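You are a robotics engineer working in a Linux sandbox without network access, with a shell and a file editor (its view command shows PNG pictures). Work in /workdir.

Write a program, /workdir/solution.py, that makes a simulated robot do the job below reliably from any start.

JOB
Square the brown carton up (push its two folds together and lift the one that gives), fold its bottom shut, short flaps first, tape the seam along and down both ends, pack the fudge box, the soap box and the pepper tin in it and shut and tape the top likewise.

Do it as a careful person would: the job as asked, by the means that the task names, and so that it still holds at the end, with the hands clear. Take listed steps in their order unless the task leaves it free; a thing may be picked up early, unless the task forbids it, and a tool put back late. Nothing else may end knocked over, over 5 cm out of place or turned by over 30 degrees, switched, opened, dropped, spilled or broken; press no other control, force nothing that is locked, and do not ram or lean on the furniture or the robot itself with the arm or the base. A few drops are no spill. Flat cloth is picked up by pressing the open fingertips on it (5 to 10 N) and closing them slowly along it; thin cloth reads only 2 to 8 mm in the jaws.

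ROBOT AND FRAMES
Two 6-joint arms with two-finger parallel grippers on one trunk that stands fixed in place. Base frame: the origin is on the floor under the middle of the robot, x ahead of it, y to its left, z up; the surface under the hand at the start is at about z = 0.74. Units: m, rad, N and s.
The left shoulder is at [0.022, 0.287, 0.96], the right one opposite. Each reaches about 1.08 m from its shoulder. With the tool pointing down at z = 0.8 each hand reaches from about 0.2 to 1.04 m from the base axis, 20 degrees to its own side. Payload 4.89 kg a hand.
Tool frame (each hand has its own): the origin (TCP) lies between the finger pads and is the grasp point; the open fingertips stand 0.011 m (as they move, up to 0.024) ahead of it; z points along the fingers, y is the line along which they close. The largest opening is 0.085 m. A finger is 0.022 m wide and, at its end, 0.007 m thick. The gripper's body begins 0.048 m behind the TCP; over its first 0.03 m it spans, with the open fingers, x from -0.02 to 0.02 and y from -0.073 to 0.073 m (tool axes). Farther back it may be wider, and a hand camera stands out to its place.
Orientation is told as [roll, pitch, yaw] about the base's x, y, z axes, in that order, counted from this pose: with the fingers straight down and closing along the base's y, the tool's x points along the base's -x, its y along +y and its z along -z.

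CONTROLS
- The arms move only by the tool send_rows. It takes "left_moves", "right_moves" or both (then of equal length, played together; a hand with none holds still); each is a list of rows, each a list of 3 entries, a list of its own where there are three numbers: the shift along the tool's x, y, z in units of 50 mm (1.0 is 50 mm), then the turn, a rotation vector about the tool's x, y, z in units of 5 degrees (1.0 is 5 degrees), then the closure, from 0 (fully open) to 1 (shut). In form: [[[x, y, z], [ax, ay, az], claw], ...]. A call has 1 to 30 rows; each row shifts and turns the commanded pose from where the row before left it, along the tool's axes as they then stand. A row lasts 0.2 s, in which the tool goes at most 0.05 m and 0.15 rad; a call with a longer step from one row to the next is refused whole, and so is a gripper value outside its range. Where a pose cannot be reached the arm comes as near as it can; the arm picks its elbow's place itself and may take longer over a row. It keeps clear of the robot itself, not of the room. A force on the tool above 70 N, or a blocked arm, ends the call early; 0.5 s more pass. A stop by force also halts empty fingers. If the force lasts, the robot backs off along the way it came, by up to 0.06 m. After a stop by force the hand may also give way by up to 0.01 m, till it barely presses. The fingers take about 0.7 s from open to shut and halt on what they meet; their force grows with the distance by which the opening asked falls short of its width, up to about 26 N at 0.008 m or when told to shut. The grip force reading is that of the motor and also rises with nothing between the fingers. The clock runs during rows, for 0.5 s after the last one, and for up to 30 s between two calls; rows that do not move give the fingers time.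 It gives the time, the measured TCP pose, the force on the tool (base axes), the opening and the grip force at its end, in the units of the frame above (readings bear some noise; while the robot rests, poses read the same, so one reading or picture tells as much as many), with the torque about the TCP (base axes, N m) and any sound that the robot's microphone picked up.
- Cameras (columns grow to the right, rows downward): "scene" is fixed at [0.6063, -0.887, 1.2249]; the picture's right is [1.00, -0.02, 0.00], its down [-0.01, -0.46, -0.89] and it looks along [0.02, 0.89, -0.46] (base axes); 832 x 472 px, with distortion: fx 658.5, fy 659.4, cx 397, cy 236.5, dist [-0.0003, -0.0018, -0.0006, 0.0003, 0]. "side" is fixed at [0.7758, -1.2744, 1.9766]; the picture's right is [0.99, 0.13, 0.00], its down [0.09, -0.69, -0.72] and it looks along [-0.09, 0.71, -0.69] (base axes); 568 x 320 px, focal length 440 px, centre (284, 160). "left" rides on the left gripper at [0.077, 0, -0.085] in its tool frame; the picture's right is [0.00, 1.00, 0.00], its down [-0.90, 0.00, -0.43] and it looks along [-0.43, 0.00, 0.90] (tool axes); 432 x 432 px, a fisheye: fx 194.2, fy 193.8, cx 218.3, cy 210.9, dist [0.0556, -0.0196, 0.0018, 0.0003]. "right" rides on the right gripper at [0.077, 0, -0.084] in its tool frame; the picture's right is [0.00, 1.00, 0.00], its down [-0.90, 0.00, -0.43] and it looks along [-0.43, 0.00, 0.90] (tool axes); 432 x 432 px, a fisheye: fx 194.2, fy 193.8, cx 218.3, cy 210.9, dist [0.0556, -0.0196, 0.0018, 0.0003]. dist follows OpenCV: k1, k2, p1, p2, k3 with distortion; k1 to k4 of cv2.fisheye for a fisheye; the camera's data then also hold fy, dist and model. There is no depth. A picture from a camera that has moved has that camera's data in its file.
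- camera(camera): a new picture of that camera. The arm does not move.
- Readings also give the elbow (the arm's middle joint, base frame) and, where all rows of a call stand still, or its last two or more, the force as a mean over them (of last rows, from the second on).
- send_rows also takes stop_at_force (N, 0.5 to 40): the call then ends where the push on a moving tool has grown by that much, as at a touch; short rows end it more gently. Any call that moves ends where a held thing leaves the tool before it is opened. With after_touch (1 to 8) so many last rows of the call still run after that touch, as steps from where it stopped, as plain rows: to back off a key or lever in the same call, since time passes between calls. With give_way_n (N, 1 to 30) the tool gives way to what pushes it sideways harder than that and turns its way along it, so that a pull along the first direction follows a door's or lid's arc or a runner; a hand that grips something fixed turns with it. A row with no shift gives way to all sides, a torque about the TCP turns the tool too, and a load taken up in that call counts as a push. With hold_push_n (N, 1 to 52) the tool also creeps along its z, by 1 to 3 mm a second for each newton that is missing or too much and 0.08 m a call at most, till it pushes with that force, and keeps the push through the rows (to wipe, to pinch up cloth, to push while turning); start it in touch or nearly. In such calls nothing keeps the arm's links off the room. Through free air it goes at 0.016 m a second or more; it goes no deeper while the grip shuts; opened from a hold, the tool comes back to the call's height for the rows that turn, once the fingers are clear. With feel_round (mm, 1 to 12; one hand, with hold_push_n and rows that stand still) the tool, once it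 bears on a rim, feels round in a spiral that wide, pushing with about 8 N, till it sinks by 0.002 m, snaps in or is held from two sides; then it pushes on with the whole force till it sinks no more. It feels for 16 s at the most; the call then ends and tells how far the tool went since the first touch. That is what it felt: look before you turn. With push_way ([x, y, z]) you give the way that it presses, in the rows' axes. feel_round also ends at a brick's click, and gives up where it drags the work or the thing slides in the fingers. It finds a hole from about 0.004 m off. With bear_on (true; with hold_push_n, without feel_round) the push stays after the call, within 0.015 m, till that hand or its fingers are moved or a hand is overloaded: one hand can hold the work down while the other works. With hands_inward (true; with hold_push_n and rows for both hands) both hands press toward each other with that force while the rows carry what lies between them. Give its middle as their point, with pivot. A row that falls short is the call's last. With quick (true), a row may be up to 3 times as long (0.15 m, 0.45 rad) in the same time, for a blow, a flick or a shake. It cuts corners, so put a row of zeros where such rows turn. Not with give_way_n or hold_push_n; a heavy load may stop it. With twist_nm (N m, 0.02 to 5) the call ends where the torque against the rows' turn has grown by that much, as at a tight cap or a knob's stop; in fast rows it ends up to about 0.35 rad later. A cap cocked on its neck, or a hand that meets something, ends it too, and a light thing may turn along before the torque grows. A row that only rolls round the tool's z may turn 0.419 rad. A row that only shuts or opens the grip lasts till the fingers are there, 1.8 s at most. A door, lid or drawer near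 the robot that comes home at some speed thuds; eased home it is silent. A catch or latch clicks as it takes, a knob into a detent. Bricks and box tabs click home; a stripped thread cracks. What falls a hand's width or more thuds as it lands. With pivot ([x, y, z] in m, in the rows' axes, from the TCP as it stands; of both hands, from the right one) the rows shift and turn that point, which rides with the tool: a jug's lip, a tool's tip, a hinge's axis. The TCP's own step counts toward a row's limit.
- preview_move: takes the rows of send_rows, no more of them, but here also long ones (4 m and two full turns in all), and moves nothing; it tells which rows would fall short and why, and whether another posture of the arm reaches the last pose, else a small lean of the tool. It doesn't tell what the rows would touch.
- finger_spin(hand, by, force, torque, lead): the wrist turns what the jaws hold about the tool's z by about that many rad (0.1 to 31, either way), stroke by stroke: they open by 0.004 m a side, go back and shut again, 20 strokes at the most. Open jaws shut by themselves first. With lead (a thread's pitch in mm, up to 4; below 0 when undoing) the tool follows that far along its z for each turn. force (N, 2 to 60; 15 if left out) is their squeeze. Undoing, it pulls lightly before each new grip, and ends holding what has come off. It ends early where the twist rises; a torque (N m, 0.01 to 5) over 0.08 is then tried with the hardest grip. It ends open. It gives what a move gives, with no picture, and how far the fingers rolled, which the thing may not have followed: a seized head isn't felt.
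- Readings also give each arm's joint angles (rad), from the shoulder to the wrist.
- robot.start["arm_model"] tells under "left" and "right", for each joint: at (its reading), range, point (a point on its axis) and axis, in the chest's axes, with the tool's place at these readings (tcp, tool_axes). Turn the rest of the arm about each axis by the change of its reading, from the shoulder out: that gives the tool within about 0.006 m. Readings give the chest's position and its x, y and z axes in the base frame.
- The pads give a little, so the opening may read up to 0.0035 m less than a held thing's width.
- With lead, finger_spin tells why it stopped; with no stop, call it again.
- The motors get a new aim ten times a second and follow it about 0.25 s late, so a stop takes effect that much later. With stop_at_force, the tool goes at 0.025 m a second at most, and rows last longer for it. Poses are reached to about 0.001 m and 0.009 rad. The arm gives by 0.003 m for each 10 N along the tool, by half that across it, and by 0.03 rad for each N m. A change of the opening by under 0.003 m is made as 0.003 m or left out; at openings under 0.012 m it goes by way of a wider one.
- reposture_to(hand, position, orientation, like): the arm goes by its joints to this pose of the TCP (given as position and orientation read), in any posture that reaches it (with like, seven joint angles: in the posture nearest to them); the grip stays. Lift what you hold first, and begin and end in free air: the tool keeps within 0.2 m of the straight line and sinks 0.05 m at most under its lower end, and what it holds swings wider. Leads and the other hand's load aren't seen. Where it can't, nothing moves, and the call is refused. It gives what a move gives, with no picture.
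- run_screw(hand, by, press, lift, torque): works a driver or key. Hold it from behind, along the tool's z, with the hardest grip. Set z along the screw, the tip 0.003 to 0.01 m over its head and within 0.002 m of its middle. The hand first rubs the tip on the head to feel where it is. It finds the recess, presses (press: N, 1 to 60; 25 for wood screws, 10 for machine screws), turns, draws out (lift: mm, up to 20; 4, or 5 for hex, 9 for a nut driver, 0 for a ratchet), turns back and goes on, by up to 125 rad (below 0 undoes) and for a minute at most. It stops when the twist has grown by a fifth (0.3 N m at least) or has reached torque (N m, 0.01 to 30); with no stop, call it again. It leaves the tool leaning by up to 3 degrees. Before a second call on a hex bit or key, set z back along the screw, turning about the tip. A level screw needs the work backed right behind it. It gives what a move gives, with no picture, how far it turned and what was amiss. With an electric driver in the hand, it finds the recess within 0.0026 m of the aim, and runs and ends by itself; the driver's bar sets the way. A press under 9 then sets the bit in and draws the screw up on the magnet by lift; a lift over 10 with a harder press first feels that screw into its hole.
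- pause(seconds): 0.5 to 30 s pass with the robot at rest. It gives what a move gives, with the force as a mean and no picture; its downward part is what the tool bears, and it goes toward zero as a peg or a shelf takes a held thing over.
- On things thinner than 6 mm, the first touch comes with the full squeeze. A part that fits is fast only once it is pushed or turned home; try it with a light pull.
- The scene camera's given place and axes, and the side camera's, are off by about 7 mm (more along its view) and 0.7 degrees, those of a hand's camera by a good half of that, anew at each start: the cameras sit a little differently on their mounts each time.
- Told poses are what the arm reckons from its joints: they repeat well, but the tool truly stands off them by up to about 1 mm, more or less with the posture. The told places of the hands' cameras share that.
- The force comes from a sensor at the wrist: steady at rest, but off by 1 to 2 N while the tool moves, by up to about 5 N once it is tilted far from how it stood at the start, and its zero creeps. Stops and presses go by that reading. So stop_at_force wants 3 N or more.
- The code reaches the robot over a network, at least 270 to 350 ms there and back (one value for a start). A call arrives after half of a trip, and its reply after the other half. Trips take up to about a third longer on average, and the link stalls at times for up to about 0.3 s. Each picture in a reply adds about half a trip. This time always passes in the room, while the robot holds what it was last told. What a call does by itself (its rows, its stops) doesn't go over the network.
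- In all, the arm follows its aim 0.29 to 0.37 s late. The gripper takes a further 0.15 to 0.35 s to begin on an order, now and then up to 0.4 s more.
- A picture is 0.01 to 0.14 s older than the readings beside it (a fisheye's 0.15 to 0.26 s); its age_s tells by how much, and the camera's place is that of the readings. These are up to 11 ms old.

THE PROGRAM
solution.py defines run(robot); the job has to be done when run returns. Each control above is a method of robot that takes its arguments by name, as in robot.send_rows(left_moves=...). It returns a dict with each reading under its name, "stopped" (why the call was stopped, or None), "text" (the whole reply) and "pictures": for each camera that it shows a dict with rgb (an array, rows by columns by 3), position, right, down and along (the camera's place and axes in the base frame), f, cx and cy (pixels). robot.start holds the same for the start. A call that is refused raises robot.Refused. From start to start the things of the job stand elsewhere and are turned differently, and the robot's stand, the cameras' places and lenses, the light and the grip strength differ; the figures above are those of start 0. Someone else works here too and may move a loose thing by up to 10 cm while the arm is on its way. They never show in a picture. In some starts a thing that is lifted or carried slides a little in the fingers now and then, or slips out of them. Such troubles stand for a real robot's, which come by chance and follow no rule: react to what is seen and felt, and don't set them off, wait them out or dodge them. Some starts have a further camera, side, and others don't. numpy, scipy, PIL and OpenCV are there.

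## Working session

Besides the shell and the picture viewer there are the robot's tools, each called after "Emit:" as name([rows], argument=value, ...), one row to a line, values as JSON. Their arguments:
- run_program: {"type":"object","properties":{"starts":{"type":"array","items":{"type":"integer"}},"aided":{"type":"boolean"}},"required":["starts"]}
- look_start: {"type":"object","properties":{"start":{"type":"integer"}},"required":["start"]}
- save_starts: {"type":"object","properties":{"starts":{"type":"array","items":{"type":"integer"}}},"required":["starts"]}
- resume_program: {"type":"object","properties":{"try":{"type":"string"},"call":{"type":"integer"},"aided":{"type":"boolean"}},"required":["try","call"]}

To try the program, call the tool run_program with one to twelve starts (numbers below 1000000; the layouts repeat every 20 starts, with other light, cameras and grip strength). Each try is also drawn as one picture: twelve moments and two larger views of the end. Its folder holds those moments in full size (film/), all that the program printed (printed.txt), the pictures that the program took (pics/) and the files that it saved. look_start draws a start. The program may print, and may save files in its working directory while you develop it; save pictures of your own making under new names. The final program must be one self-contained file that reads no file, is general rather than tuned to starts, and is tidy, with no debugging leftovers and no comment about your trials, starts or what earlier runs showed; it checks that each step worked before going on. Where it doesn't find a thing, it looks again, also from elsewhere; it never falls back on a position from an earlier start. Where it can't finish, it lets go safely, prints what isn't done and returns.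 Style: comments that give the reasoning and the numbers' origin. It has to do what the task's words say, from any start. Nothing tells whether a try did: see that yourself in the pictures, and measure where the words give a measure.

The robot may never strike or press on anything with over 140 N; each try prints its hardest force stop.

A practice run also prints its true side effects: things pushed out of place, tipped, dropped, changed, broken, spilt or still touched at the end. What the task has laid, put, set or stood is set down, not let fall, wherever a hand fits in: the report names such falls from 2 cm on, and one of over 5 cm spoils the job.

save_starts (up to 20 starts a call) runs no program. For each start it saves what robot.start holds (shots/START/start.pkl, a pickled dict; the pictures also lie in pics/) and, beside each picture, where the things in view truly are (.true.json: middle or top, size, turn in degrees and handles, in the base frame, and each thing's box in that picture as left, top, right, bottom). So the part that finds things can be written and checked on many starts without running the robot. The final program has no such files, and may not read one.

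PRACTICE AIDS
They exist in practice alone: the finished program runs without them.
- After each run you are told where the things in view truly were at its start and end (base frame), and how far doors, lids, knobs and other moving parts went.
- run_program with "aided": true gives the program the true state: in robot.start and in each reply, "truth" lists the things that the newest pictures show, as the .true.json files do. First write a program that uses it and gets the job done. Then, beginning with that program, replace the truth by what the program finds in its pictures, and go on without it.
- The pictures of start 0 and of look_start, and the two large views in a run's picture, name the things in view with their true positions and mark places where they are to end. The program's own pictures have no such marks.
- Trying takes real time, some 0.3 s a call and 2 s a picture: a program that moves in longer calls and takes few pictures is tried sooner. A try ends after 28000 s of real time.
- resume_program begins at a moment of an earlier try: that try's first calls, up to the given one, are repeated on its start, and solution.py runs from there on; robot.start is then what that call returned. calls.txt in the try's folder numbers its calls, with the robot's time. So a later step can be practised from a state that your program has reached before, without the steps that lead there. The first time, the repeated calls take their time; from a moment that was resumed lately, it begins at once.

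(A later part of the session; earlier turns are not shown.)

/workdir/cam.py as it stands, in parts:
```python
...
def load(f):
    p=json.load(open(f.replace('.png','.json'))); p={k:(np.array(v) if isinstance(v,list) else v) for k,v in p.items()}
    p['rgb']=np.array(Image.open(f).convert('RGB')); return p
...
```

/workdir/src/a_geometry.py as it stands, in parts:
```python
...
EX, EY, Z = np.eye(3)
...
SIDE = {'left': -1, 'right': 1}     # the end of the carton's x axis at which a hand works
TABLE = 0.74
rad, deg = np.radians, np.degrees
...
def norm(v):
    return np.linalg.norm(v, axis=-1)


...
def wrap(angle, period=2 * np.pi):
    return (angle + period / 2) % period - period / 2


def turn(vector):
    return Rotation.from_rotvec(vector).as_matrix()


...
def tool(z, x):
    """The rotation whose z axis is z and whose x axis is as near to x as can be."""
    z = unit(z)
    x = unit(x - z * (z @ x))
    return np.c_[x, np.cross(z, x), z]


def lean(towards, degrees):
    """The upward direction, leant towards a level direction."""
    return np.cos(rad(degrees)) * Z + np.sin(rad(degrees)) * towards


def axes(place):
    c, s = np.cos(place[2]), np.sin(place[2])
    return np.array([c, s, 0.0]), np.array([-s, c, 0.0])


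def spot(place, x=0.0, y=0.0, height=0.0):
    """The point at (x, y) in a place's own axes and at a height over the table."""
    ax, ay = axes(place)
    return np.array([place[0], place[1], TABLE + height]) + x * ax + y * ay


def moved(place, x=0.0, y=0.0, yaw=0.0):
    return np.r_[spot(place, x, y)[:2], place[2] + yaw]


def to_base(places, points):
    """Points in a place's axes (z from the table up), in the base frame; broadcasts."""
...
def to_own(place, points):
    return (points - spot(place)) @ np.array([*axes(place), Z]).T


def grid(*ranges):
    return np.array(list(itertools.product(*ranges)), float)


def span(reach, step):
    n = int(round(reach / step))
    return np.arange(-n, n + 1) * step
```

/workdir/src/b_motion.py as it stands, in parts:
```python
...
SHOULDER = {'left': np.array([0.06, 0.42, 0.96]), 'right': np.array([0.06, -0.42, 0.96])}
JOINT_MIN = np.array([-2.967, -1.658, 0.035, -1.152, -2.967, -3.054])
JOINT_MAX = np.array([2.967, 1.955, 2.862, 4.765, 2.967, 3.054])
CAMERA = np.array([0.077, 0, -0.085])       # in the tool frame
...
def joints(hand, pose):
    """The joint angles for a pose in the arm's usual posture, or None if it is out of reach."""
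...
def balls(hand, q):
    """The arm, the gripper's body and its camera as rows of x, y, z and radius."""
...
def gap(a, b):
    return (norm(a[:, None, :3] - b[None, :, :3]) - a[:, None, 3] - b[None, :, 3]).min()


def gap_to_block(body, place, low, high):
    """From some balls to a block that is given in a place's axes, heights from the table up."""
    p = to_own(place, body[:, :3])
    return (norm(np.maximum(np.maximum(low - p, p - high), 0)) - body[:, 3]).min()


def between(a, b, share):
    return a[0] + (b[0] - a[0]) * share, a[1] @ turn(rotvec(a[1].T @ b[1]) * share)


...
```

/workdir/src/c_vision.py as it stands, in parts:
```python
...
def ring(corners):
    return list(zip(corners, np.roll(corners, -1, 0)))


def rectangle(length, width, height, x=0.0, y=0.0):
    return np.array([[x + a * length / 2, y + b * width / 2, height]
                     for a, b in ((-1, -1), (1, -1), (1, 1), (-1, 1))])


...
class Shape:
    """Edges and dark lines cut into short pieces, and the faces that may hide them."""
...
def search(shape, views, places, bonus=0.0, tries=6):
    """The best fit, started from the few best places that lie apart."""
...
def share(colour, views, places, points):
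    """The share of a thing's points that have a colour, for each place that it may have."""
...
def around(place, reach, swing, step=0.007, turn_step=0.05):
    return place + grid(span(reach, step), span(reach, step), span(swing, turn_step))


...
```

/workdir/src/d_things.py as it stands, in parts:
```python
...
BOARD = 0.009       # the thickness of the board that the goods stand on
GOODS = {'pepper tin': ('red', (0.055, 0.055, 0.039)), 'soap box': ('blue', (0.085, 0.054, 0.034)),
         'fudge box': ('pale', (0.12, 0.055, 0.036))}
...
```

```bash
cd /workdir && python - <<'E'
from vt import *
L=pickle.load(open('/workdir/v/layouts.pkl','rb'))
for k,l in L.items():
    t=l['table']; f=lambda p,per=2*np.pi:'(%3.0f,%3.0f,%3.0f)'%(*(to_own(t,spot(p))[:2]*1e3),deg(wrap(p[2]-t[2],per)))
    print('%2d'%k,t[:2].round(3),'free %.2f'%l['free'],'flat',f(l['flat']),'gun',f(l['gun']),'fudge',f(l['fudge box'],np.pi),'tin',f(l['pepper tin'])[:8],'gun reach %.2f'%norm(l['gun'][:2]-SHOULDER['right'][:2]))
E
```

```text
 0 [0.184 0.025] free 0.46 flat (484,208,  8) gun (753,205, 81) fudge (146, 77, 10) tin (105,299 gun reach 0.80
 1 [ 0.235 -0.01 ] free 0.43 flat (497,171, -9) gun (802,177,100) fudge (108,134,  7) tin ( 80,353 gun reach 0.87
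 2 [0.227 0.132] free 0.47 flat (513,140, -2) gun (796,185, 87) fudge (109, 83,  0) tin (105,304 gun reach 0.87
 3 [0.256 0.089] free 0.40 flat (505,132, -4) gun (773,193,113) fudge (152,301,  5) tin (149, 78 gun reach 0.89
 4 [0.238 0.065] free 0.45 flat (468,223, 29) gun (792,162, 78) fudge (156, 78,  8) tin (122,292 gun reach 0.85
 5 [0.254 0.025] free 0.42 flat (472,145,  0) gun (752,214, 88) fudge (157, 84,  2) tin (160,307 gun reach 0.88
 6 [0.32 0.29] free 0.44 flat (507,145, 18) gun (755,238, 86) fudge (131,114,  2) tin (127,340 gun reach 0.50
 7 [0.232 0.064] free 0.44 flat (478,170,  0) gun (806,186, 89) fudge ( 89,341,  8) tin (121,123 gun reach 0.87
 8 [0.199 0.103] free 0.35 flat (494,179, -5) gun (759,181, 87) fudge ( 84,381, -1) tin ( 88,151 gun reach 0.81
 9 [0.191 0.104] free 0.42 flat (496,167, 20) gun (776,205, 88) fudge (138, 88, -2) tin (144,305 gun reach 0.83
10 [0.198 0.168] free 0.45 flat (474,178,  1) gun (803,188, 80) fudge (128, 87, -1) tin (127,306 gun reach 0.85
11 [0.195 0.109] free 0.42 flat (486,196,  4) gun (747,180, 78) fudge (145, 79, -7) tin (172,294 gun reach 0.80
12 [0.238 0.134] free 0.41 flat (484,134, -9) gun (788,203, 85) fudge (164, 75,  1) tin (156,298 gun reach 0.89
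13 [0.223 0.137] free 0.44 flat (483,171, -0) gun (809,183, 89) fudge (139, 84,  0) tin (140,303 gun reach 0.87
14 [0.224 0.073] free 0.43 flat (484,143, 12) gun (762,237, 83) fudge (133, 75,  2) tin (125,295 gun reach 0.88
15 [0.269 0.03 ] free 0.43 flat (472,238, 10) gun (744,210, 76) fudge (131, 79, -3) tin (143,294 gun reach 0.88
16 [0.224 0.056] free 0.43 flat (462,176,-31) gun (833,174, 89) fudge (150,290, -4) tin (133, 71 gun reach 0.88
17 [0.236 0.062] free 0.41 flat (495,179,  6) gun (770,203, 98) fudge (157, 83,  4) tin (139,299 gun reach 0.87
18 [0.199 0.164] free 0.41 flat (472,207, 11) gun (802,244, 93) fudge (137, 84,  2) tin (131,303 gun reach 0.90
19 [ 0.233 -0.001] free 0.46 flat (484,152, 15) gun (761,214,113) fudge ( 85,137,-17) tin (151,344 gun reach 0.86
```

```bash
cd /workdir
cat >> src/d_things.py <<'E'


def find_board(views, goods):
    middle = np.median([place[:2] for place in goods.values()], 0)
    places = around(np.r_[middle, goods['fudge box'][2]], 0.06, 0.5, 0.008, 0.06)
    pale = share('pale', views, places, grid([-0.07, 0.07], span(0.15, 0.05), [BOARD]))
    return search(Shape(ring(rectangle(0.16, 0.33, BOARD))), views, places, 0.5 * pale, tries=3)


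# The squared carton's place is the middle of its walls. Half sizes, over the 3.5 mm card:
HALF_LENGTH, HALF_WIDTH, HALF_HEIGHT = 0.1235, 0.0885, 0.0525
FLAP = 0.0855
# For each pair of flaps: how far its hinges are from the middle, sideways and upwards.
SHORT_HINGE, LONG_HINGE = (0.1218, 0.0465), (0.0868, 0.0505)
# The flaps' angles in degrees (short ones, long ones) at one end of the carton.
OPEN, SHORTS_IN, AJAR, SHUT = (0, 0), (90, 0), (90, 52), (90, 90)


def carton_level(lower):
    """The height of the middle when the carton stands on an end, or lies (None)."""
    return {None: HALF_WIDTH, OPEN: LONG_HINGE[1] + FLAP, SHUT: HALF_HEIGHT + 0.001}[lower]


def carton_shape(upper, lower, lying=False, skew=0.0):
    """When it lies, its upper end faces -y. With skew (degrees) the short walls lean to -x."""
    faces, edges = [], []
    for out, along, half, across, (aside, height), which in ((EX, EY, HALF_LENGTH, HALF_WIDTH, SHORT_HINGE, 0),
                                                             (EY, EX, HALF_WIDTH, HALF_LENGTH, LONG_HINGE, 1)):
        for s in (-1, 1):
            wall = [s * half * out + a * across * along + b * height * Z
                    for a, b in ((-1, -1), (1, -1), (1, 1), (-1, 1))]
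            faces.append(wall)
            edges += [wall[1:3], wall[::3]] * which
            for up, end in ((1, upper), (-1, lower)):
                reach = FLAP * lean(-s * out, end[which]) * [1, 1, up]
                a, b = (s * aside * out + t * (across - 0.004) * along + up * height * Z for t in (-1, 1))
                faces.append([a, b, b + reach, a + reach])
                edges += [(a + reach, b + reach)] * (end != SHUT) + [(a, b)] * (end[which] > 0)
                edges += [(a, a + reach), (b, b + reach)] * which * (end != SHUT)
    frame = np.array([EX, lean(-EX, skew), -EY] if lying else [EX, EY, Z])
    middle = carton_level(None if lying else lower) * frame[1 if lying else 2] * [0, 0, 1]
    return Shape(np.array(edges) @ frame + middle, faces=np.array(faces) @ frame + middle, piece=0.03)
E
cat > src/e_poses.py <<'E'


# --------------------------------------------------------- the hands' poses
# Pure geometry, shared by the planning and the moves. Angles here are in degrees.

HALF_OPEN, HALF_OPEN_TIP = 0.45, 0.0212     # a closure, and how far the tips then stand ahead of the TCP
FINGER = 0.011                              # half a finger's width
HALF_FLAT, SHORT_WALL = 0.205, 0.17


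def tip_pose(tip, up, camera_side, closure=HALF_OPEN):
    """The pose that has the fingertips at a point and the hand along up from there."""
    ahead = np.interp(closure, [0, HALF_OPEN, 1], [0.011, HALF_OPEN_TIP, 0.024])
    return tip + ahead * up, tool(-up, camera_side), closure


def vantage(hand, target, distance, tilt, bearing=0.0, roll=0.0):
    """The camera looks at a target from its own shoulder's side, past the fingers."""
    home = SHOULDER[hand] - target
    side = axes((0, 0, np.arctan2(home[1], home[0]) + rad(bearing)))[0]
    up = lean(side, tilt)
    rotation = turn(rad(roll) * up) @ tool(-up, side)
    return target + distance * up - rotation @ CAMERA, rotation, 0.0


def on_flat(flat, height):
    """Both hands over the flat carton's walls, to slide it."""
    x = axes(flat)[0]
    return {hand: tip_pose(spot(flat, s * 0.12, 0, height), lean(s * x, 5), s * x) for hand, s in SIDE.items()}


def at_folds(flat, out, height=0.003):
    """Both hands beside the flat carton's two folds, the cameras turned away from it."""
    x = axes(flat)[0]
    return {hand: tip_pose(spot(flat, s * (HALF_FLAT + FINGER + out), 0, height), Z, s * x)
            for hand, s in SIDE.items()}


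def leaning_back(touching, x):
    """The left hand leans 14 degrees about its tips' inner edge, to make room for the rising wall."""
    edge = touching[0] + FINGER * x - HALF_OPEN_TIP * Z
    q = turn(rad(14) * np.cross(x, Z))
    return edge + q @ (touching[0] - edge) + 0.003 * Z, q @ touching[1]


def raising(touching, x, angle):
    """The right hand carries its fold round the arc of the short wall.

    The creases give at 20 to 30 N, which takes 26 mm of the arms' and the card's spring;
    higher up little is needed. The hand leans over the fold, so that it cannot slip under.
    """
    fold = np.r_[(touching[0] - FINGER * x)[:2], TABLE + 0.0125]
    hinge = fold - SHORT_WALL * x - 0.009 * Z
    squeeze = np.interp(angle, [3, 6, 15, 30, 45, 70, 85, 100, 120], [26, 24, 12, 4, 2, 3, 5, 5, 2]) / 1000
    over = np.interp(angle, [20, 80, 135], [0, 45, 55])
    point = (hinge + (SHORT_WALL - squeeze) * lean(x, 90 - angle)
             + np.interp(angle, [3, 45], [0, 0.0035]) * lean(x, 90 - over))
    q = turn(rad(over) * np.cross(x, Z))
    return point + q @ (touching[0] - fold), q @ touching[1]


# Turning the carton by a quarter takes the hands through these pitches. The right arm
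# cannot reach farther over, and the left forearm would come down on the goods.
PITCH_FROM = {'left': -45, 'right': -70}
PITCH_LEVEL = {'left': -10, 'right': -25}


def clamping(place, level, pitch, out, turned=0):
    """Both hands on the short walls' middles, leaning 22 degrees clear of the flaps."""
    x, y = axes(place)
    poses = {}
    for hand, s in SIDE.items():
        up = np.cos(rad(22)) * lean(y, pitch[hand] + turned) + np.sin(rad(22)) * s * x
        edge = spot(place, s * (HALF_LENGTH + out), 0, level)
        poses[hand] = tip_pose(edge + FINGER * tool(-up, s * x)[:, 0], up, s * x, 0.2)
    return poses


def on_flap(middle, out, hinge, angle, radius, leant):
    """Fingertips on a flap's outer face, radius from its hinge."""
    normal, up = lean(out, 90 - angle), lean(out, leant)
    across = FINGER * abs(tool(-up, out)[:, 0] @ normal)
    tip = middle + hinge[0] * out + hinge[1] * Z + radius * lean(-out, angle) + (0.002 + across) * normal
    return tip_pose(tip, up, out)


def on_short_flaps(place, level, angle):
    """Near the middle the hands lean apart, or they would meet."""
    leant = np.interp(angle, [0, 60, 110, 140], [0, 10, 10, 0])
    return {hand: on_flap(spot(place, 0, 0, level), s * axes(place)[0], SHORT_HINGE, angle, 0.062, leant)
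            for hand, s in SIDE.items()}


def on_long_flaps(place, level, angle):
    """The left hand has the far flap and the right hand the near one."""
    leant = np.interp(angle, [0, 60, 90], [0, 14, 16])
    return {hand: on_flap(spot(place, 0, 0, level), -s * axes(place)[1], LONG_HINGE, angle, 0.058, leant)
            for hand, s in SIDE.items()}


def astride(place, level, above):
    """The left hand, open, with a finger on each long flap and room for the gun on its right."""
    x = axes(place)[0]
    return tip_pose(spot(place, -0.02, 0, level + HALF_HEIGHT + above), lean(-x, 10), -x, 0.0)


def beside_tape(place, level, above):
    """The left hand on the far flap, behind the gun."""
    y = axes(place)[1]
    return tip_pose(spot(place, 0.05, 0.05, level + HALF_HEIGHT + above), lean(y, 12), y, 0.3)


# In the gun's own axes, from the middle of its width: the grip, the roller's axle and the
# centre of weight. Gripped at 45 degrees, it can be picked up lying and used nose down.
GUN_MID, ROLLER_RADIUS = 0.029, 0.012
GUN_GRIP = np.array([-0.052, -0.017, 0.002]), tool(EX - Z, EX + Z)
ROLLER, GUN_CENTRE = np.array([0.1415, -0.0495, 0]), np.array([0.02, 0, 0])
GUN_BALLS = np.array([[u, -0.017, 0, 0.017] for u in np.arange(-0.14, -0.02, 0.02)]
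                     + [[0.038, 0.01, 0, 0.055], [0.105, -0.028, 0, 0.025], [0.135, -0.045, 0, 0.022]])
# The nose's angle from straight down, towards +x. The blade follows the roller and touches
# a wall at 42 degrees or less; it clears the carton's edge from 56 on.
NOSE_START, NOSE_END, NOSE_CUT = -10, 58, 30


def on_gun(gun, above=0.0):
    frame = np.array([*axes(gun), Z]).T
    return spot(gun, 0, 0, GUN_MID + above) + frame @ GUN_GRIP[0], frame @ GUN_GRIP[1]


def of_gun(pose, points):
    """Where points of the gun are while the hand holds it at a pose."""
    return pose[0] + (points - GUN_GRIP[0]) @ (pose[1] @ GUN_GRIP[1].T).T


def gun_balls(pose):
    return np.c_[of_gun(pose, GUN_BALLS[:, :3]), GUN_BALLS[:, 3]]


def rolling(place, level, x, z, nose):
    """The right hand, when the roller's axle is at (x, z) from the carton's middle, over the seam."""
    along, across = axes(place)
    forward = -lean(-along, nose)
    frame = np.c_[forward, np.cross(-across, forward), -across]
    return spot(place, x, 0, level + z) + frame @ (GUN_GRIP[0] - ROLLER), frame @ GUN_GRIP[1]


# The short flaps must be bent far down to stay shut, and only a strip 0.07 m wide across
# the carton's middle is out of their way. So the fudge goes on the floor there, and the soap
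# and the tin on the fudge. For each: its y in the carton, the height of its foot, the side
# (+y or -y) that the camera is on, how far from its middle it is gripped and how far the
# hand leans. The last three keep the camera and the wrist off the long flaps.
PACKING = {'fudge box': (0.0, 0.004, 1, -0.028, 0), 'soap box': (-0.036, 0.04, 1, 0.004, 0),
           'pepper tin': (0.043, 0.04, -1, 0.0, 8)}


def on_goods(name, place, foot):
    """The left hand on one of the goods, its camera on the side of the place's +x."""
    x, (*_, offset, leant) = axes(place)[0], PACKING[name]
    return spot(place, offset, 0, foot + GOODS[name][1][2] - 0.006), tool(-lean(x, leant), x)


def packed(name, place):
    y, _, side, _, _ = PACKING[name]
    return moved(place, 0, y, side * np.pi / 2)


# ------------------------------------------------------------------ planning

class Room:
    """What the arms must keep clear of, and the choice of places to work at."""

    def __init__(self, table, depth=0.33):
        self.table, self.depth = table, depth
        self.gun = self.board = None
        self.goods = {}

    def gap_to_fixed(self, body):
        d = self.depth
        blocks = [([0, 0, -0.05], [0.93, 0.7, 0]),                  # the table
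                  ([0.93, -0.16, -0.05], [2, 0.7, 0.04]),           # the next one, with its things
                  ([0.2, d, 0], [0.8, 0.7, 0.1]),                   # the leaflet, which leans back
                  ([0.2, d + 0.035, 0], [0.8, 0.7, 0.19]), ([0.2, d + 0.07, 0], [0.8, 0.7, 0.27]),
                  ([0, 0.42, 0], [0.3, 0.7, 0.13]),                 # the bag
                  ([0, 0.41, 0.62], [2, 0.7, 0.72]), ([-0.5, 0.69, 0], [2, 0.8, 1])]    # a shelf and the wall
        stand = [([-0.11, -0.56, -0.1], [0.17, 0.56, 0.06]), ([-0.12, -0.05, 0], [-0.02, 0.05, 0.7]),
                 ([-0.12, -0.15, 0.64], [0.03, 0.15, 0.8])]         # the robot's beam, mast and head
        return min(gap_to_blocks(body, self.table, blocks), gap_to_blocks(body, np.zeros(3), stand))

    def gap_to_loose(self, body, gun=True):
        gaps = [1.0]
        for name, place in self.goods.items():
            half = np.array(GOODS[name][1]) / [2, 2, 1] + BOARD * Z
            gaps.append(gap_to_blocks(body, place, [(-half, half)]))
        if self.board is not None:
            gaps.append(gap_to_blocks(body, self.board, [([-0.08, -0.165, 0], [0.08, 0.165, BOARD])]))
        if gun and self.gun is not None:
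            gaps.append(gap(body, gun_balls(on_gun(self.gun))))
        return min(gaps)

    def margin(self, poses, with_gun=False, apart_by=0.045):
        """By how much some poses, held at one time, are in reach and clear; below 0 if not."""
        margins, bodies = [], {}
        for hand, pose in poses.items():
            q = joints(hand, pose)
            if q is None:
                return -1.0
            bodies[hand] = balls(hand, q)
            if hand == 'right' and with_gun:
                bodies[hand] = np.vstack([bodies[hand], gun_balls(pose)[:-2]])
            # A tenth of a radian to a stretched arm or a joint's end counts as a centimetre.
            margins += [0.1 * min(q[2] - 0.25, (q - JOINT_MIN).min(), (JOINT_MAX - q).min()),
                        self.gap_to_fixed(bodies[hand]) - 0.01, self.gap_to_loose(bodies[hand], not with_gun) + 0.005]
        if len(bodies) == 2:
            margins.append(gap(*bodies.values()) - apart_by)
        return min(margins)

    def turning_margin(self, place, level, turned):
        return min(self.margin(clamping(place, level + up, PITCH_FROM, 0.025, turned)) for up in (0, 0.05))

    def work_margins(self, place):
        """The margins of all that is done with the carton at a place, one at a time."""
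        corners = to_base(place, rectangle(2 * HALF_LENGTH, 2 * HALF_WIDTH, 0.02))
        yield to_own(self.table, corners)[:, 1].min() - 0.005
        yield self.gap_to_loose(np.c_[corners, np.full(4, 0.02)])
        for lower in (OPEN, SHUT):
            level = carton_level(lower)
            yield self.margin({'left': beside_tape(place, level, 0),
                               'right': rolling(place, level, -0.137, -0.015, NOSE_END)}, True)
            yield self.margin({'left': beside_tape(place, level, 0),
                               'right': rolling(place, level, -0.105, 0.065, NOSE_END - 10)}, True)
            yield self.margin({'left': astride(place, level, 0),
                               'right': rolling(place, level, 0.07, 0.065, NOSE_START)}, True, 0.01)
            yield self.margin({'right': rolling(place, level, 0.17, 0, NOSE_START)}, True)
            for poses in (on_short_flaps(place, level + 0.06, -20), on_long_flaps(place, level + 0.06, -15),
                          on_long_flaps(place, level, -15), on_long_flaps(place, level, 90)):
                yield self.margin(poses, apart_by=0.01)
E
python - <<'E'
s=open('/workdir/src/b_motion.py').read()
old=s[s.index("def gap_to_block("):s.index("def between(")]
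new='''def gap_to_blocks(body, place, blocks):
    """From some balls to blocks, given by two corners in a place's axes."""
    p = to_own(place, body[:, :3])[:, None]
    low, high = np.array(blocks, float).transpose(1, 0, 2)
    return (norm(np.maximum(np.maximum(low - p, p - high), 0)) - body[:, 3:]).min()


'''
open('/workdir/src/b_motion.py','w').write(s.replace(old,new))
E
sed -i 's/\[a-d\]_/[a-e]_/' vt.py
cat >> vt.py <<'E'
def layout(k):
    l=pickle.load(open('/workdir/v/layouts.pkl','rb'))[k]; r=Room(l['table'],l['free']); r.gun=l['gun']; r.goods={n:l[n] for n in GOODS}
    r.board=np.r_[l['soap box'][:2],l['fudge box'][2]]; return r,l
E
cat > t6.py <<'E'
from vt import *
for k in (13,0,15,6):
    r,l=layout(k); tb=r.table; print('start',k)
    for a in (-30,-15,0,10,20,30,45):
        best=None
        for x in np.arange(.36,.62,.04):
            for y in np.arange(.11,.28,.04):
                p=moved(tb,x,y,rad(a)); m=list(r.work_margins(p))
                t=[r.turning_margin(p,.136,0),r.turning_margin(p,.136,90),r.turning_margin(p,.0535,90)]
                key=min(min(m),.03)+.1*min(min(t),.03)
                if best is None or key>best[0]: best=(key,x,y,m,t)
        print(a,'%.2f %.2f'%best[1:3],*['%3.0f'%(1e3*max(v,-.099)) for v in best[3]],'|',*['%3.0f'%(1e3*max(v,-.099)) for v in best[4]])
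E
time python t6.py
```

```text
start 13
-30 0.36 0.11 -33 -10 -35 -86  67  65  57  50  60  30   5 -43  64  55  56  56  47  30 |  42  67  28
-15 0.36 0.19  68  -9 -37 -97  78  90  56   4  47  30 -10 -72  78  80  64  48  56  30 |  45  48  11
0 0.44 0.11  16  78 -15 -18  78  90  42  39  63  30  19  -4  78  80  43  65  74  30 |   8  54  33
10 0.36 0.15  36  -8 -11  23  64  90  65  22  55  30  14  -8  78  80  54  56  63  30 |   7  32   5
20 0.44 0.11 -20  56   1  42  78  90  33  46  73  30  38  42  78  80  32  76  90  30 |  -6   9  26
30 0.36 0.11 -33  -9  15  44  46  90  47  58  61  30  20  36  73  80  47  62  69  30 | -12  20   3
45 0.44 0.15  -5  52   9  36  61   7  19  40  84  30  10  25  78  34  19  90  90  30 | -99 -99 -99
start 0
-30 0.36 0.11 -33 -15 -54 -99  37  38  39  33  68  30  -8 -92  47  42  37  73  63  30 |  21  81  31
-15 0.36 0.11 -12 -11 -68 -62  45  75  43  27  75  30 -24 -47  59  63  33  72  62  30 |   2  85  26
0 0.44 0.11  16  66  -2  25  78  90  21  23  56  30  21  36  78  80  26  61  69  30 |  -6  70  28
10 0.48 0.15  36  89  11  13  78  90  39   5  41  30  32  32  78  80  49  47  59  30 |  14  40  11
20 0.40 0.15  20  27  24  37  74  90  20   9  65  30  28  26  78  80  18  67  78  30 | -21  55  16
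30 0.40 0.19  47  25  16  33  78  84  21   1  57  30  17  21  78  80  22  69  90  30 | -50  13  16
45 0.36 0.23  75  -8   2  30  74  29  21   0  46  30   0  17  78   3  21  58  83  30 | -95 -99 -99
start 15
-30 0.36 0.15   7  -9 -86 -99  68  80  39 -15  24  30 -22 -99  75  71  83  31  45  30 |  59  23  -4
-15 0.36 0.11 -12  -3 -98 -99  78  90  42  29  48  30 -46 -87  78  80  49  53  64  30 |  21  90  22
0 0.40 0.11  16  45  -9  -5  78  90  41  19  41  30  32   5  78  80  50  46  58  30 |   6  56  26
10 0.40 0.11  -4  33   1  32  78  90  34  33  54  30  47  39  78  80  43  59  69  30 |  11  39  19
20 0.36 0.15  20  -9   6  42  78  90  30  15  68  30  42  41  78  80  35  84  90  30 |   3   2   5
30 0.36 0.11 -33  -9  10  28  78  87  17  45  79  30  10  16  78  80  21  83  90  30 | -64  26   3
45 0.36 0.19  35  -9   6  35  57  -9  17  11  66  30   7  24  76  15  17  87  90  30 | -99 -99 -99
start 6
-30 0.36 0.11 -33  -9 -99 -99  34  30  50   6   6   6 -99 -99  45  12  50   6   6   6 |   6  33  23
-15 0.44 0.23 108  68 -89 -81  58  19  61  -6  26  17 -67 -99  43  19  64  28  28  17 | -99   1 -25
0 0.36 0.23 136   7 -26 -98  68  47  57  21  42  26   5 -71  53  35  63  42  42  26 |  16  78   7
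10 0.36 0.19  76  -2 -37 -84  47  40  58  59  59  30   1 -52  48  35  51  59  59  30 |  23  88   5
20 0.56 0.11 -20  26 -61 -67   8   8  14  39  52  30 -24 -46  -6  39   6  47  34  22 | -14  61  14
30 0.56 0.15   7  18 -11 -17   1  73   7  35  44  30 -13   2  19  60   4  44  41  30 | -17  61  17
45 0.48 0.19  35  58  13  37  47  47  28  67  66  30   1  37  73  19  18  66  57  30 | -13  41   7
real	0m22.246s
user	0m21.996s
sys	0m0.116s
```

```bash
cd /workdir && cat > t6.py <<'E'
from vt import *
def detail(r,poses,gun=False):
    o=[]
    for h,p in poses.items():
        q=joints(h,p)
        if q is None: o.append(h[0]+' none'); continue
        b=balls(h,q); g=[r.gap_to_fixed(b[i:i+1]) for i in range(len(b))]; i=int(np.argmin(g))
        o.append('%s q%s fixed %.0f ball%d %s loose %.0f'%(h[0],q.round(2),1e3*g[i],i,b[i,:3].round(2),1e3*r.gap_to_loose(b,not gun)))
    return '\n      '.join(o)
if __name__=='__main__':
  for k,x,y,a in ((13,.44,.15,20),(0,.44,.15,20),(6,.48,.19,45)):
    r,l=layout(k); p=moved(r.table,x,y,rad(a)); print(k)
    for lv,t in ((.136,0),(.0885,0),(.186,90)): print(' ',lv,t,detail(r,clamping(p,lv,PITCH_FROM,.025,t)))
    print('  wall',detail(r,{'left':beside_tape(p,.136,0),'right':rolling(p,.136,-.137,-.015,58)},True))
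E
python t6.py
```

```text
13
  0.136 0 l q[0.86 0.55 1.86 2.51 2.42 0.22] fixed 32 ball5 [0.1  0.16 1.32] loose 114
      r q[-0.12  0.84  1.45  2.01  0.34  2.98] fixed 91 ball32 [ 0.78 -0.22  0.86] loose 79
  0.0885 0 l q[0.86 0.64 1.87 2.62 2.42 0.22] fixed 61 ball5 [0.12 0.14 1.3 ] loose 69
      r q[-0.12  0.92  1.45  2.09  0.34  2.98] fixed 44 ball32 [ 0.78 -0.22  0.81] loose 44
  0.186 90 l q[0.22 0.29 2.18 2.8  0.77 0.08] fixed 100 ball0 [0.03 0.29 0.96] loose 143
      r none
  wall l q[ 0.38  0.76  1.02  1.78  1.36 -1.62] fixed 100 ball0 [0.01 0.29 0.96] loose 302
      r q[ 0.92  0.41  2.31  3.87  2.02 -0.96] fixed 4 ball5 [ 0.05 -0.2   1.35] loose 177
0
  0.136 0 l q[1.02 0.67 1.56 2.17 2.42 0.45] fixed 42 ball5 [0.08 0.12 1.29] loose 114
      r q[-0.3   0.75  1.51  1.6   0.42  2.57] fixed 91 ball32 [ 0.74 -0.33  0.86] loose 64
  0.0885 0 l q[1.02 0.75 1.58 2.26 2.42 0.45] fixed 66 ball5 [0.09 0.1  1.27] loose 70
      r q[-0.3   0.83  1.52  1.68  0.42  2.57] fixed 44 ball32 [ 0.74 -0.33  0.81] loose 25
  0.186 90 l q[0.47 0.41 2.08 3.03 0.87 0.39] fixed 81 ball5 [0.15 0.22 1.35] loose 142
      r q[ 0.09  0.94  0.67  1.11  1.66 -2.53] fixed 100 ball0 [ 0.05 -0.28  0.96] loose 144
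  wall l q[ 0.53  0.86  0.85  1.73  1.36 -1.47] fixed 100 ball0 [-0.01  0.3   0.96] loose 303
      r q[ 0.77  0.26  2.64  4.07  1.88 -1.02] fixed 36 ball5 [ 0.04 -0.25  1.37] loose 173
6
  0.136 0 l q[ 1.06  0.53  1.95  2.76  2.39 -0.01] fixed -2 ball5 [0.04 0.16 1.33] loose 195
      r q[-0.5   0.47  2.2   2.32  0.34  2.91] fixed 86 ball29 [ 0.66 -0.42  0.9 ] loose 39
  0.0885 0 l q[ 1.06  0.63  1.96  2.87  2.39 -0.01] fixed 24 ball5 [0.06 0.13 1.3 ] loose 161
      r q[-0.5   0.6   2.2   2.45  0.34  2.91] fixed 44 ball32 [ 0.59 -0.38  0.81] loose 10
  0.186 90 l q[ 0.41  0.28  2.13  2.57  0.73 -0.15] fixed 68 ball5 [0.11 0.25 1.37] loose 161
      r q[-0.04  0.55  1.35  1.39  1.55 -2.33] fixed 68 ball29 [ 0.71 -0.37  0.98] loose 181
  wall l q[ 0.63  0.79  0.96  1.72  1.36 -1.73] fixed 100 ball0 [-0.02  0.31  0.96] loose 310
      r q[ 1.18  0.36  2.32  3.52  2.55 -0.52] fixed 23 ball5 [-0.01 -0.23  1.36] loose 244
```

```bash
cd /workdir && ls && wc -l src/* && cat src/a_geometry.py src/b_motion.py
```

```text
__pycache__
bot.py
cam.py
ex.py
head.py
kin.py
kin2.py
lib.py
mont.py
pics
runs
shots
solution.py
src
start0
t1.py
t2.py
t3.py
t4.py
t5.py
t6.py
t_flip.py
v
vt.py
   90 src/a_geometry.py
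  167 src/b_motion.py
  249 src/c_vision.py
  135 src/d_things.py
  236 src/e_poses.py
  877 total
import itertools

import cv2
import numpy as np
from scipy.optimize import least_squares
from scipy.spatial.transform import Rotation

# ------------------------------------------------------------------ geometry
# Metres, radians and newtons, except where a name or comment says degrees.
# A place on the table is (x, y, yaw). A tool pose is (position, rotation matrix).

EX, EY, Z = np.eye(3)
HANDS = ('left', 'right')
SIDE = {'left': -1, 'right': 1}     # the end of the carton's x axis at which a hand works
TABLE = 0.74
rad, deg = np.radians, np.degrees


class Trouble(Exception):
    """A step has not worked and cannot be made good."""


def norm(v):
    return np.linalg.norm(v, axis=-1)


def unit(v):
    v = np.asarray(v, float)
    return v / norm(v)[..., None]


def wrap(angle, period=2 * np.pi):
    return (angle + period / 2) % period - period / 2


def turn(vector):
    return Rotation.from_rotvec(vector).as_matrix()


def rotvec(matrix):
    return Rotation.from_matrix(matrix).as_rotvec()


def tool(z, x):
    """The rotation whose z axis is z and whose x axis is as near to x as can be."""
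    z = unit(z)
    x = unit(x - z * (z @ x))
    return np.c_[x, np.cross(z, x), z]


def lean(towards, degrees):
    """The upward direction, leant towards a level direction."""
    return np.cos(rad(degrees)) * Z + np.sin(rad(degrees)) * towards


def axes(place):
    c, s = np.cos(place[2]), np.sin(place[2])
    return np.array([c, s, 0.0]), np.array([-s, c, 0.0])


def spot(place, x=0.0, y=0.0, height=0.0):
    """The point at (x, y) in a place's own axes and at a height over the table."""
    ax, ay = axes(place)
    return np.array([place[0], place[1], TABLE + height]) + x * ax + y * ay


def moved(place, x=0.0, y=0.0, yaw=0.0):
    return np.r_[spot(place, x, y)[:2], place[2] + yaw]


def to_base(places, points):
    """Points in a place's axes (z from the table up), in the base frame; broadcasts."""
    places = np.asarray(places)
    c, s = np.cos(places[..., 2]), np.sin(places[..., 2])
    x, y, z = np.moveaxis(points, -1, 0)
    x, y = places[..., 0] + c * x - s * y, places[..., 1] + s * x + c * y
    return np.stack(np.broadcast_arrays(x, y, z + TABLE), -1)


def to_own(place, points):
    return (points - spot(place)) @ np.array([*axes(place), Z]).T


def grid(*ranges):
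    return np.array(list(itertools.product(*ranges)), float)


def span(reach, step):
    n = int(round(reach / step))
    return np.arange(-n, n + 1) * step


# ---------------------------------------------------------------- kinematics
# The lengths and joint ranges are those of robot.start['arm_model'], in closed form.

UPPER_ARM, FOREARM, WRIST_ASIDE, WRIST_AHEAD, HAND = 0.425, 0.392, 0.134, 0.1, 0.2421
SHOULDER = {'left': np.array([0.06, 0.42, 0.96]), 'right': np.array([0.06, -0.42, 0.96])}
JOINT_MIN = np.array([-2.967, -1.658, 0.035, -1.152, -2.967, -3.054])
JOINT_MAX = np.array([2.967, 1.955, 2.862, 4.765, 2.967, 3.054])
CAMERA = np.array([0.077, 0, -0.085])       # in the tool frame


def links(hand, q):
    """The tool's pose, the four joints from the elbow out, and the axes of the arm's plane."""
    s = SIDE[hand]
    out, aside = axes((0, 0, s * q[0]))
    aside = s * aside

    def tilted(angle):
        return np.sin(angle) * out + np.cos(angle) * Z

    elbow = SHOULDER[hand] + UPPER_ARM * tilted(q[1])
    wrist1 = elbow + FOREARM * tilted(q[1] + q[2])
    pitch = q[1] + q[2] - q[3]
    ahead = tilted(pitch + np.pi / 2)
    wrist2 = wrist1 + WRIST_ASIDE * aside
    wrist3 = wrist2 + WRIST_AHEAD * ahead
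    z = np.sin(q[4]) * tilted(pitch + np.pi) + np.cos(q[4]) * aside
    x = -ahead * np.cos(q[5]) - s * np.cross(z, ahead) * np.sin(q[5])
    return (wrist3 + HAND * z, np.c_[x, np.cross(z, x), z]), (elbow, wrist1, wrist2, wrist3), aside


def joints(hand, pose):
    """The joint angles for a pose in the arm's usual posture, or None if it is out of reach."""
    s, (x, _, z) = SIDE[hand], pose[1].T
    v = pose[0] - HAND * z - SHOULDER[hand]
    if norm(v[:2]) < WRIST_ASIDE + 0.05:
        return None
    heading = np.arctan2(v[1], v[0]) - s * np.arcsin(WRIST_ASIDE / norm(v[:2]))
    out, aside = axes((0, 0, heading))
    pitch = np.arctan2(-z @ out, -z[2])
    ahead = np.cos(pitch) * out - np.sin(pitch) * Z
    v = v - WRIST_AHEAD * ahead
    cosine = ((v @ out) ** 2 + v[2] ** 2 - UPPER_ARM ** 2 - FOREARM ** 2) / (2 * UPPER_ARM * FOREARM)
    if abs(cosine) > 1:
        return None
    q2 = np.arccos(cosine)
    q1 = np.arctan2(v @ out, v[2]) - np.arctan2(FOREARM * np.sin(q2), UPPER_ARM + FOREARM * cosine)
    q = np.array([s * heading, q1, q2, q1 + q2 - pitch, np.arccos(s * z @ aside),
                  np.arctan2(-s * np.cross(z, ahead) @ x, -ahead @ x)])
    return q if np.all((q > JOINT_MIN) & (q < JOINT_MAX)) else None


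def balls(hand, q):
    """The arm, the gripper's body and its camera as rows of x, y, z and radius."""
    (p, r), (elbow, wrist1, wrist2, wrist3), aside = links(hand, q)
    rods = [(SHOULDER[hand] + 0.138 * aside, elbow + 0.138 * aside, 0.06, 6), (elbow + 0.07 * aside, elbow, 0.06, 2),
            (elbow, wrist1, 0.045, 9), (wrist1 - 0.02 * aside, wrist2, 0.047, 4), (wrist2, wrist3, 0.047, 3),
            (wrist3 - 0.02 * r[:, 2], p - 0.11 * r[:, 2], 0.045, 5), (p + r @ CAMERA, p + r @ CAMERA, 0.025, 1),
            (p + r @ [0, -0.045, -0.06], p + r @ [0, 0.045, -0.06], 0.025, 3)]
    return np.vstack([np.c_[np.linspace(a, b, n), np.full(n, radius)] for a, b, radius, n in rods])


def gap(a, b):
    return (norm(a[:, None, :3] - b[None, :, :3]) - a[:, None, 3] - b[None, :, 3]).min()


def gap_to_blocks(body, place, blocks):
    """From some balls to blocks, given by two corners in a place's axes."""
    p = to_own(place, body[:, :3])[:, None]
    low, high = np.array(blocks, float).transpose(1, 0, 2)
    return (norm(np.maximum(np.maximum(low - p, p - high), 0)) - body[:, 3:]).min()


def between(a, b, share):
    return a[0] + (b[0] - a[0]) * share, a[1] @ turn(rotvec(a[1].T @ b[1]) * share)


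def shifted(pose, by):
    return (pose[0] + by,) + tuple(pose[1:])


def apart(a, b, step, swing):
    """How many rows it takes from one pose to another."""
    return max(norm(b[0] - a[0]) / step, norm(rotvec(a[1].T @ b[1])) / swing)


# -------------------------------------------------------------------- motion
# A waypoint is (position, rotation) or (position, rotation, closure).

class Arms:
    def __init__(self, robot):
        self.robot, self.reply = robot, robot.start
        self.aim = {hand: self.pose(hand) for hand in HANDS}
        self.closure = {hand: 0.0 for hand in HANDS}
        self.heard = ''

    def pose(self, hand):
        angles = self.reply[hand + '_orientation']
        return (np.array(self.reply[hand + '_position'], float),
                Rotation.from_euler('xyz', angles).as_matrix() @ np.diag([-1.0, 1, -1]))

    def force(self, hand):
        return np.array(self.reply[hand + '_ft_force'], float)

    def opening(self, hand):
        return self.reply[hand + '_opening']

    def rest(self, seconds=0.5):
        self.reply = self.robot.pause(seconds=seconds)

    def play(self, paths, touch=None):
        """Sends waypoints, one row each. With touch (N), tells whether something was touched."""
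        count = max(map(len, paths.values()))
        for first in range(0, count, 30):
            call = {'stop_at_force': touch} if touch else {}
            for hand, path in paths.items():
                rows = call[hand + '_moves'] = []
                for k in range(first, min(first + 30, count)):
                    point, (p, r) = path[min(k, len(path) - 1)], self.aim[hand]
                    if len(point) > 2:
                        self.closure[hand] = float(point[2])
                    rows.append([(r.T @ (point[0] - p) / 0.05).tolist(),
                                 (deg(rotvec(r.T @ point[1])) / 5).tolist(), self.closure[hand]])
                    self.aim[hand] = tuple(point[:2])
            self.reply = self.robot.send_rows(**call)
            text, stopped = self.reply['text'], self.reply['stopped']
            self.heard += ' '.join(line for line in text.split('\n') if 'heard' in line)
            if stopped or 'out of reach' in text:
                for hand in HANDS if 'limit' in str(stopped) else paths:
                    self.aim[hand] = self.pose(hand)
                if touch and stopped and 'limit' not in stopped:
                    return True
                raise Trouble(f'a move ended early ({stopped or "out of reach"})')
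        return False

    def go(self, step=0.04, swing=0.13, touch=None, **routes):
        """Straight lines through waypoints, both hands in time with each other."""
        routes = {hand: route if isinstance(route, list) else [route] for hand, route in routes.items()}
        here, paths = dict(self.aim), {hand: [] for hand in routes}
        for k in range(max(map(len, routes.values()))):
            there = {hand: route[min(k, len(route) - 1)] for hand, route in routes.items()}
            n = int(max(apart(here[hand], there[hand], step, swing) for hand in routes)) + 1
            for hand in routes:
                paths[hand] += [between(here[hand], there[hand], (i + 1) / n) + tuple(there[hand][2:])
                                for i in range(n)]
            here = there
        return self.play(paths, touch)

    def shift(self, hand, by, **options):
        return self.go(**{hand: shifted(self.aim[hand], by)}, **options)

    def grip(self, hand, closure):
        self.play({hand: [self.aim[hand] + (closure,)]})

    def travel(self, step=0.04, swing=0.13, **goals):
        """Goes joint by joint, so that the last joint turns the way round that its range allows."""
        ends = {hand: (joints(hand, self.aim[hand]), joints(hand, goal)) for hand, goal in goals.items()}
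        if any(q is None for pair in ends.values() for q in pair):
            raise Trouble('a place is out of reach')
        n, over = 2, 2.0
        while over > 1:
            paths = {hand: [links(hand, q)[0] + tuple(goals[hand][2:]) for q in np.linspace(*pair, n + 1)]
                     for hand, pair in ends.items()}
            over = max(apart(a, b, step, swing) for path in paths.values() for a, b in zip(path, path[1:]))
            n = max(n + 1, int(n * over))
        self.play({hand: path[1:] for hand, path in paths.items()})
```

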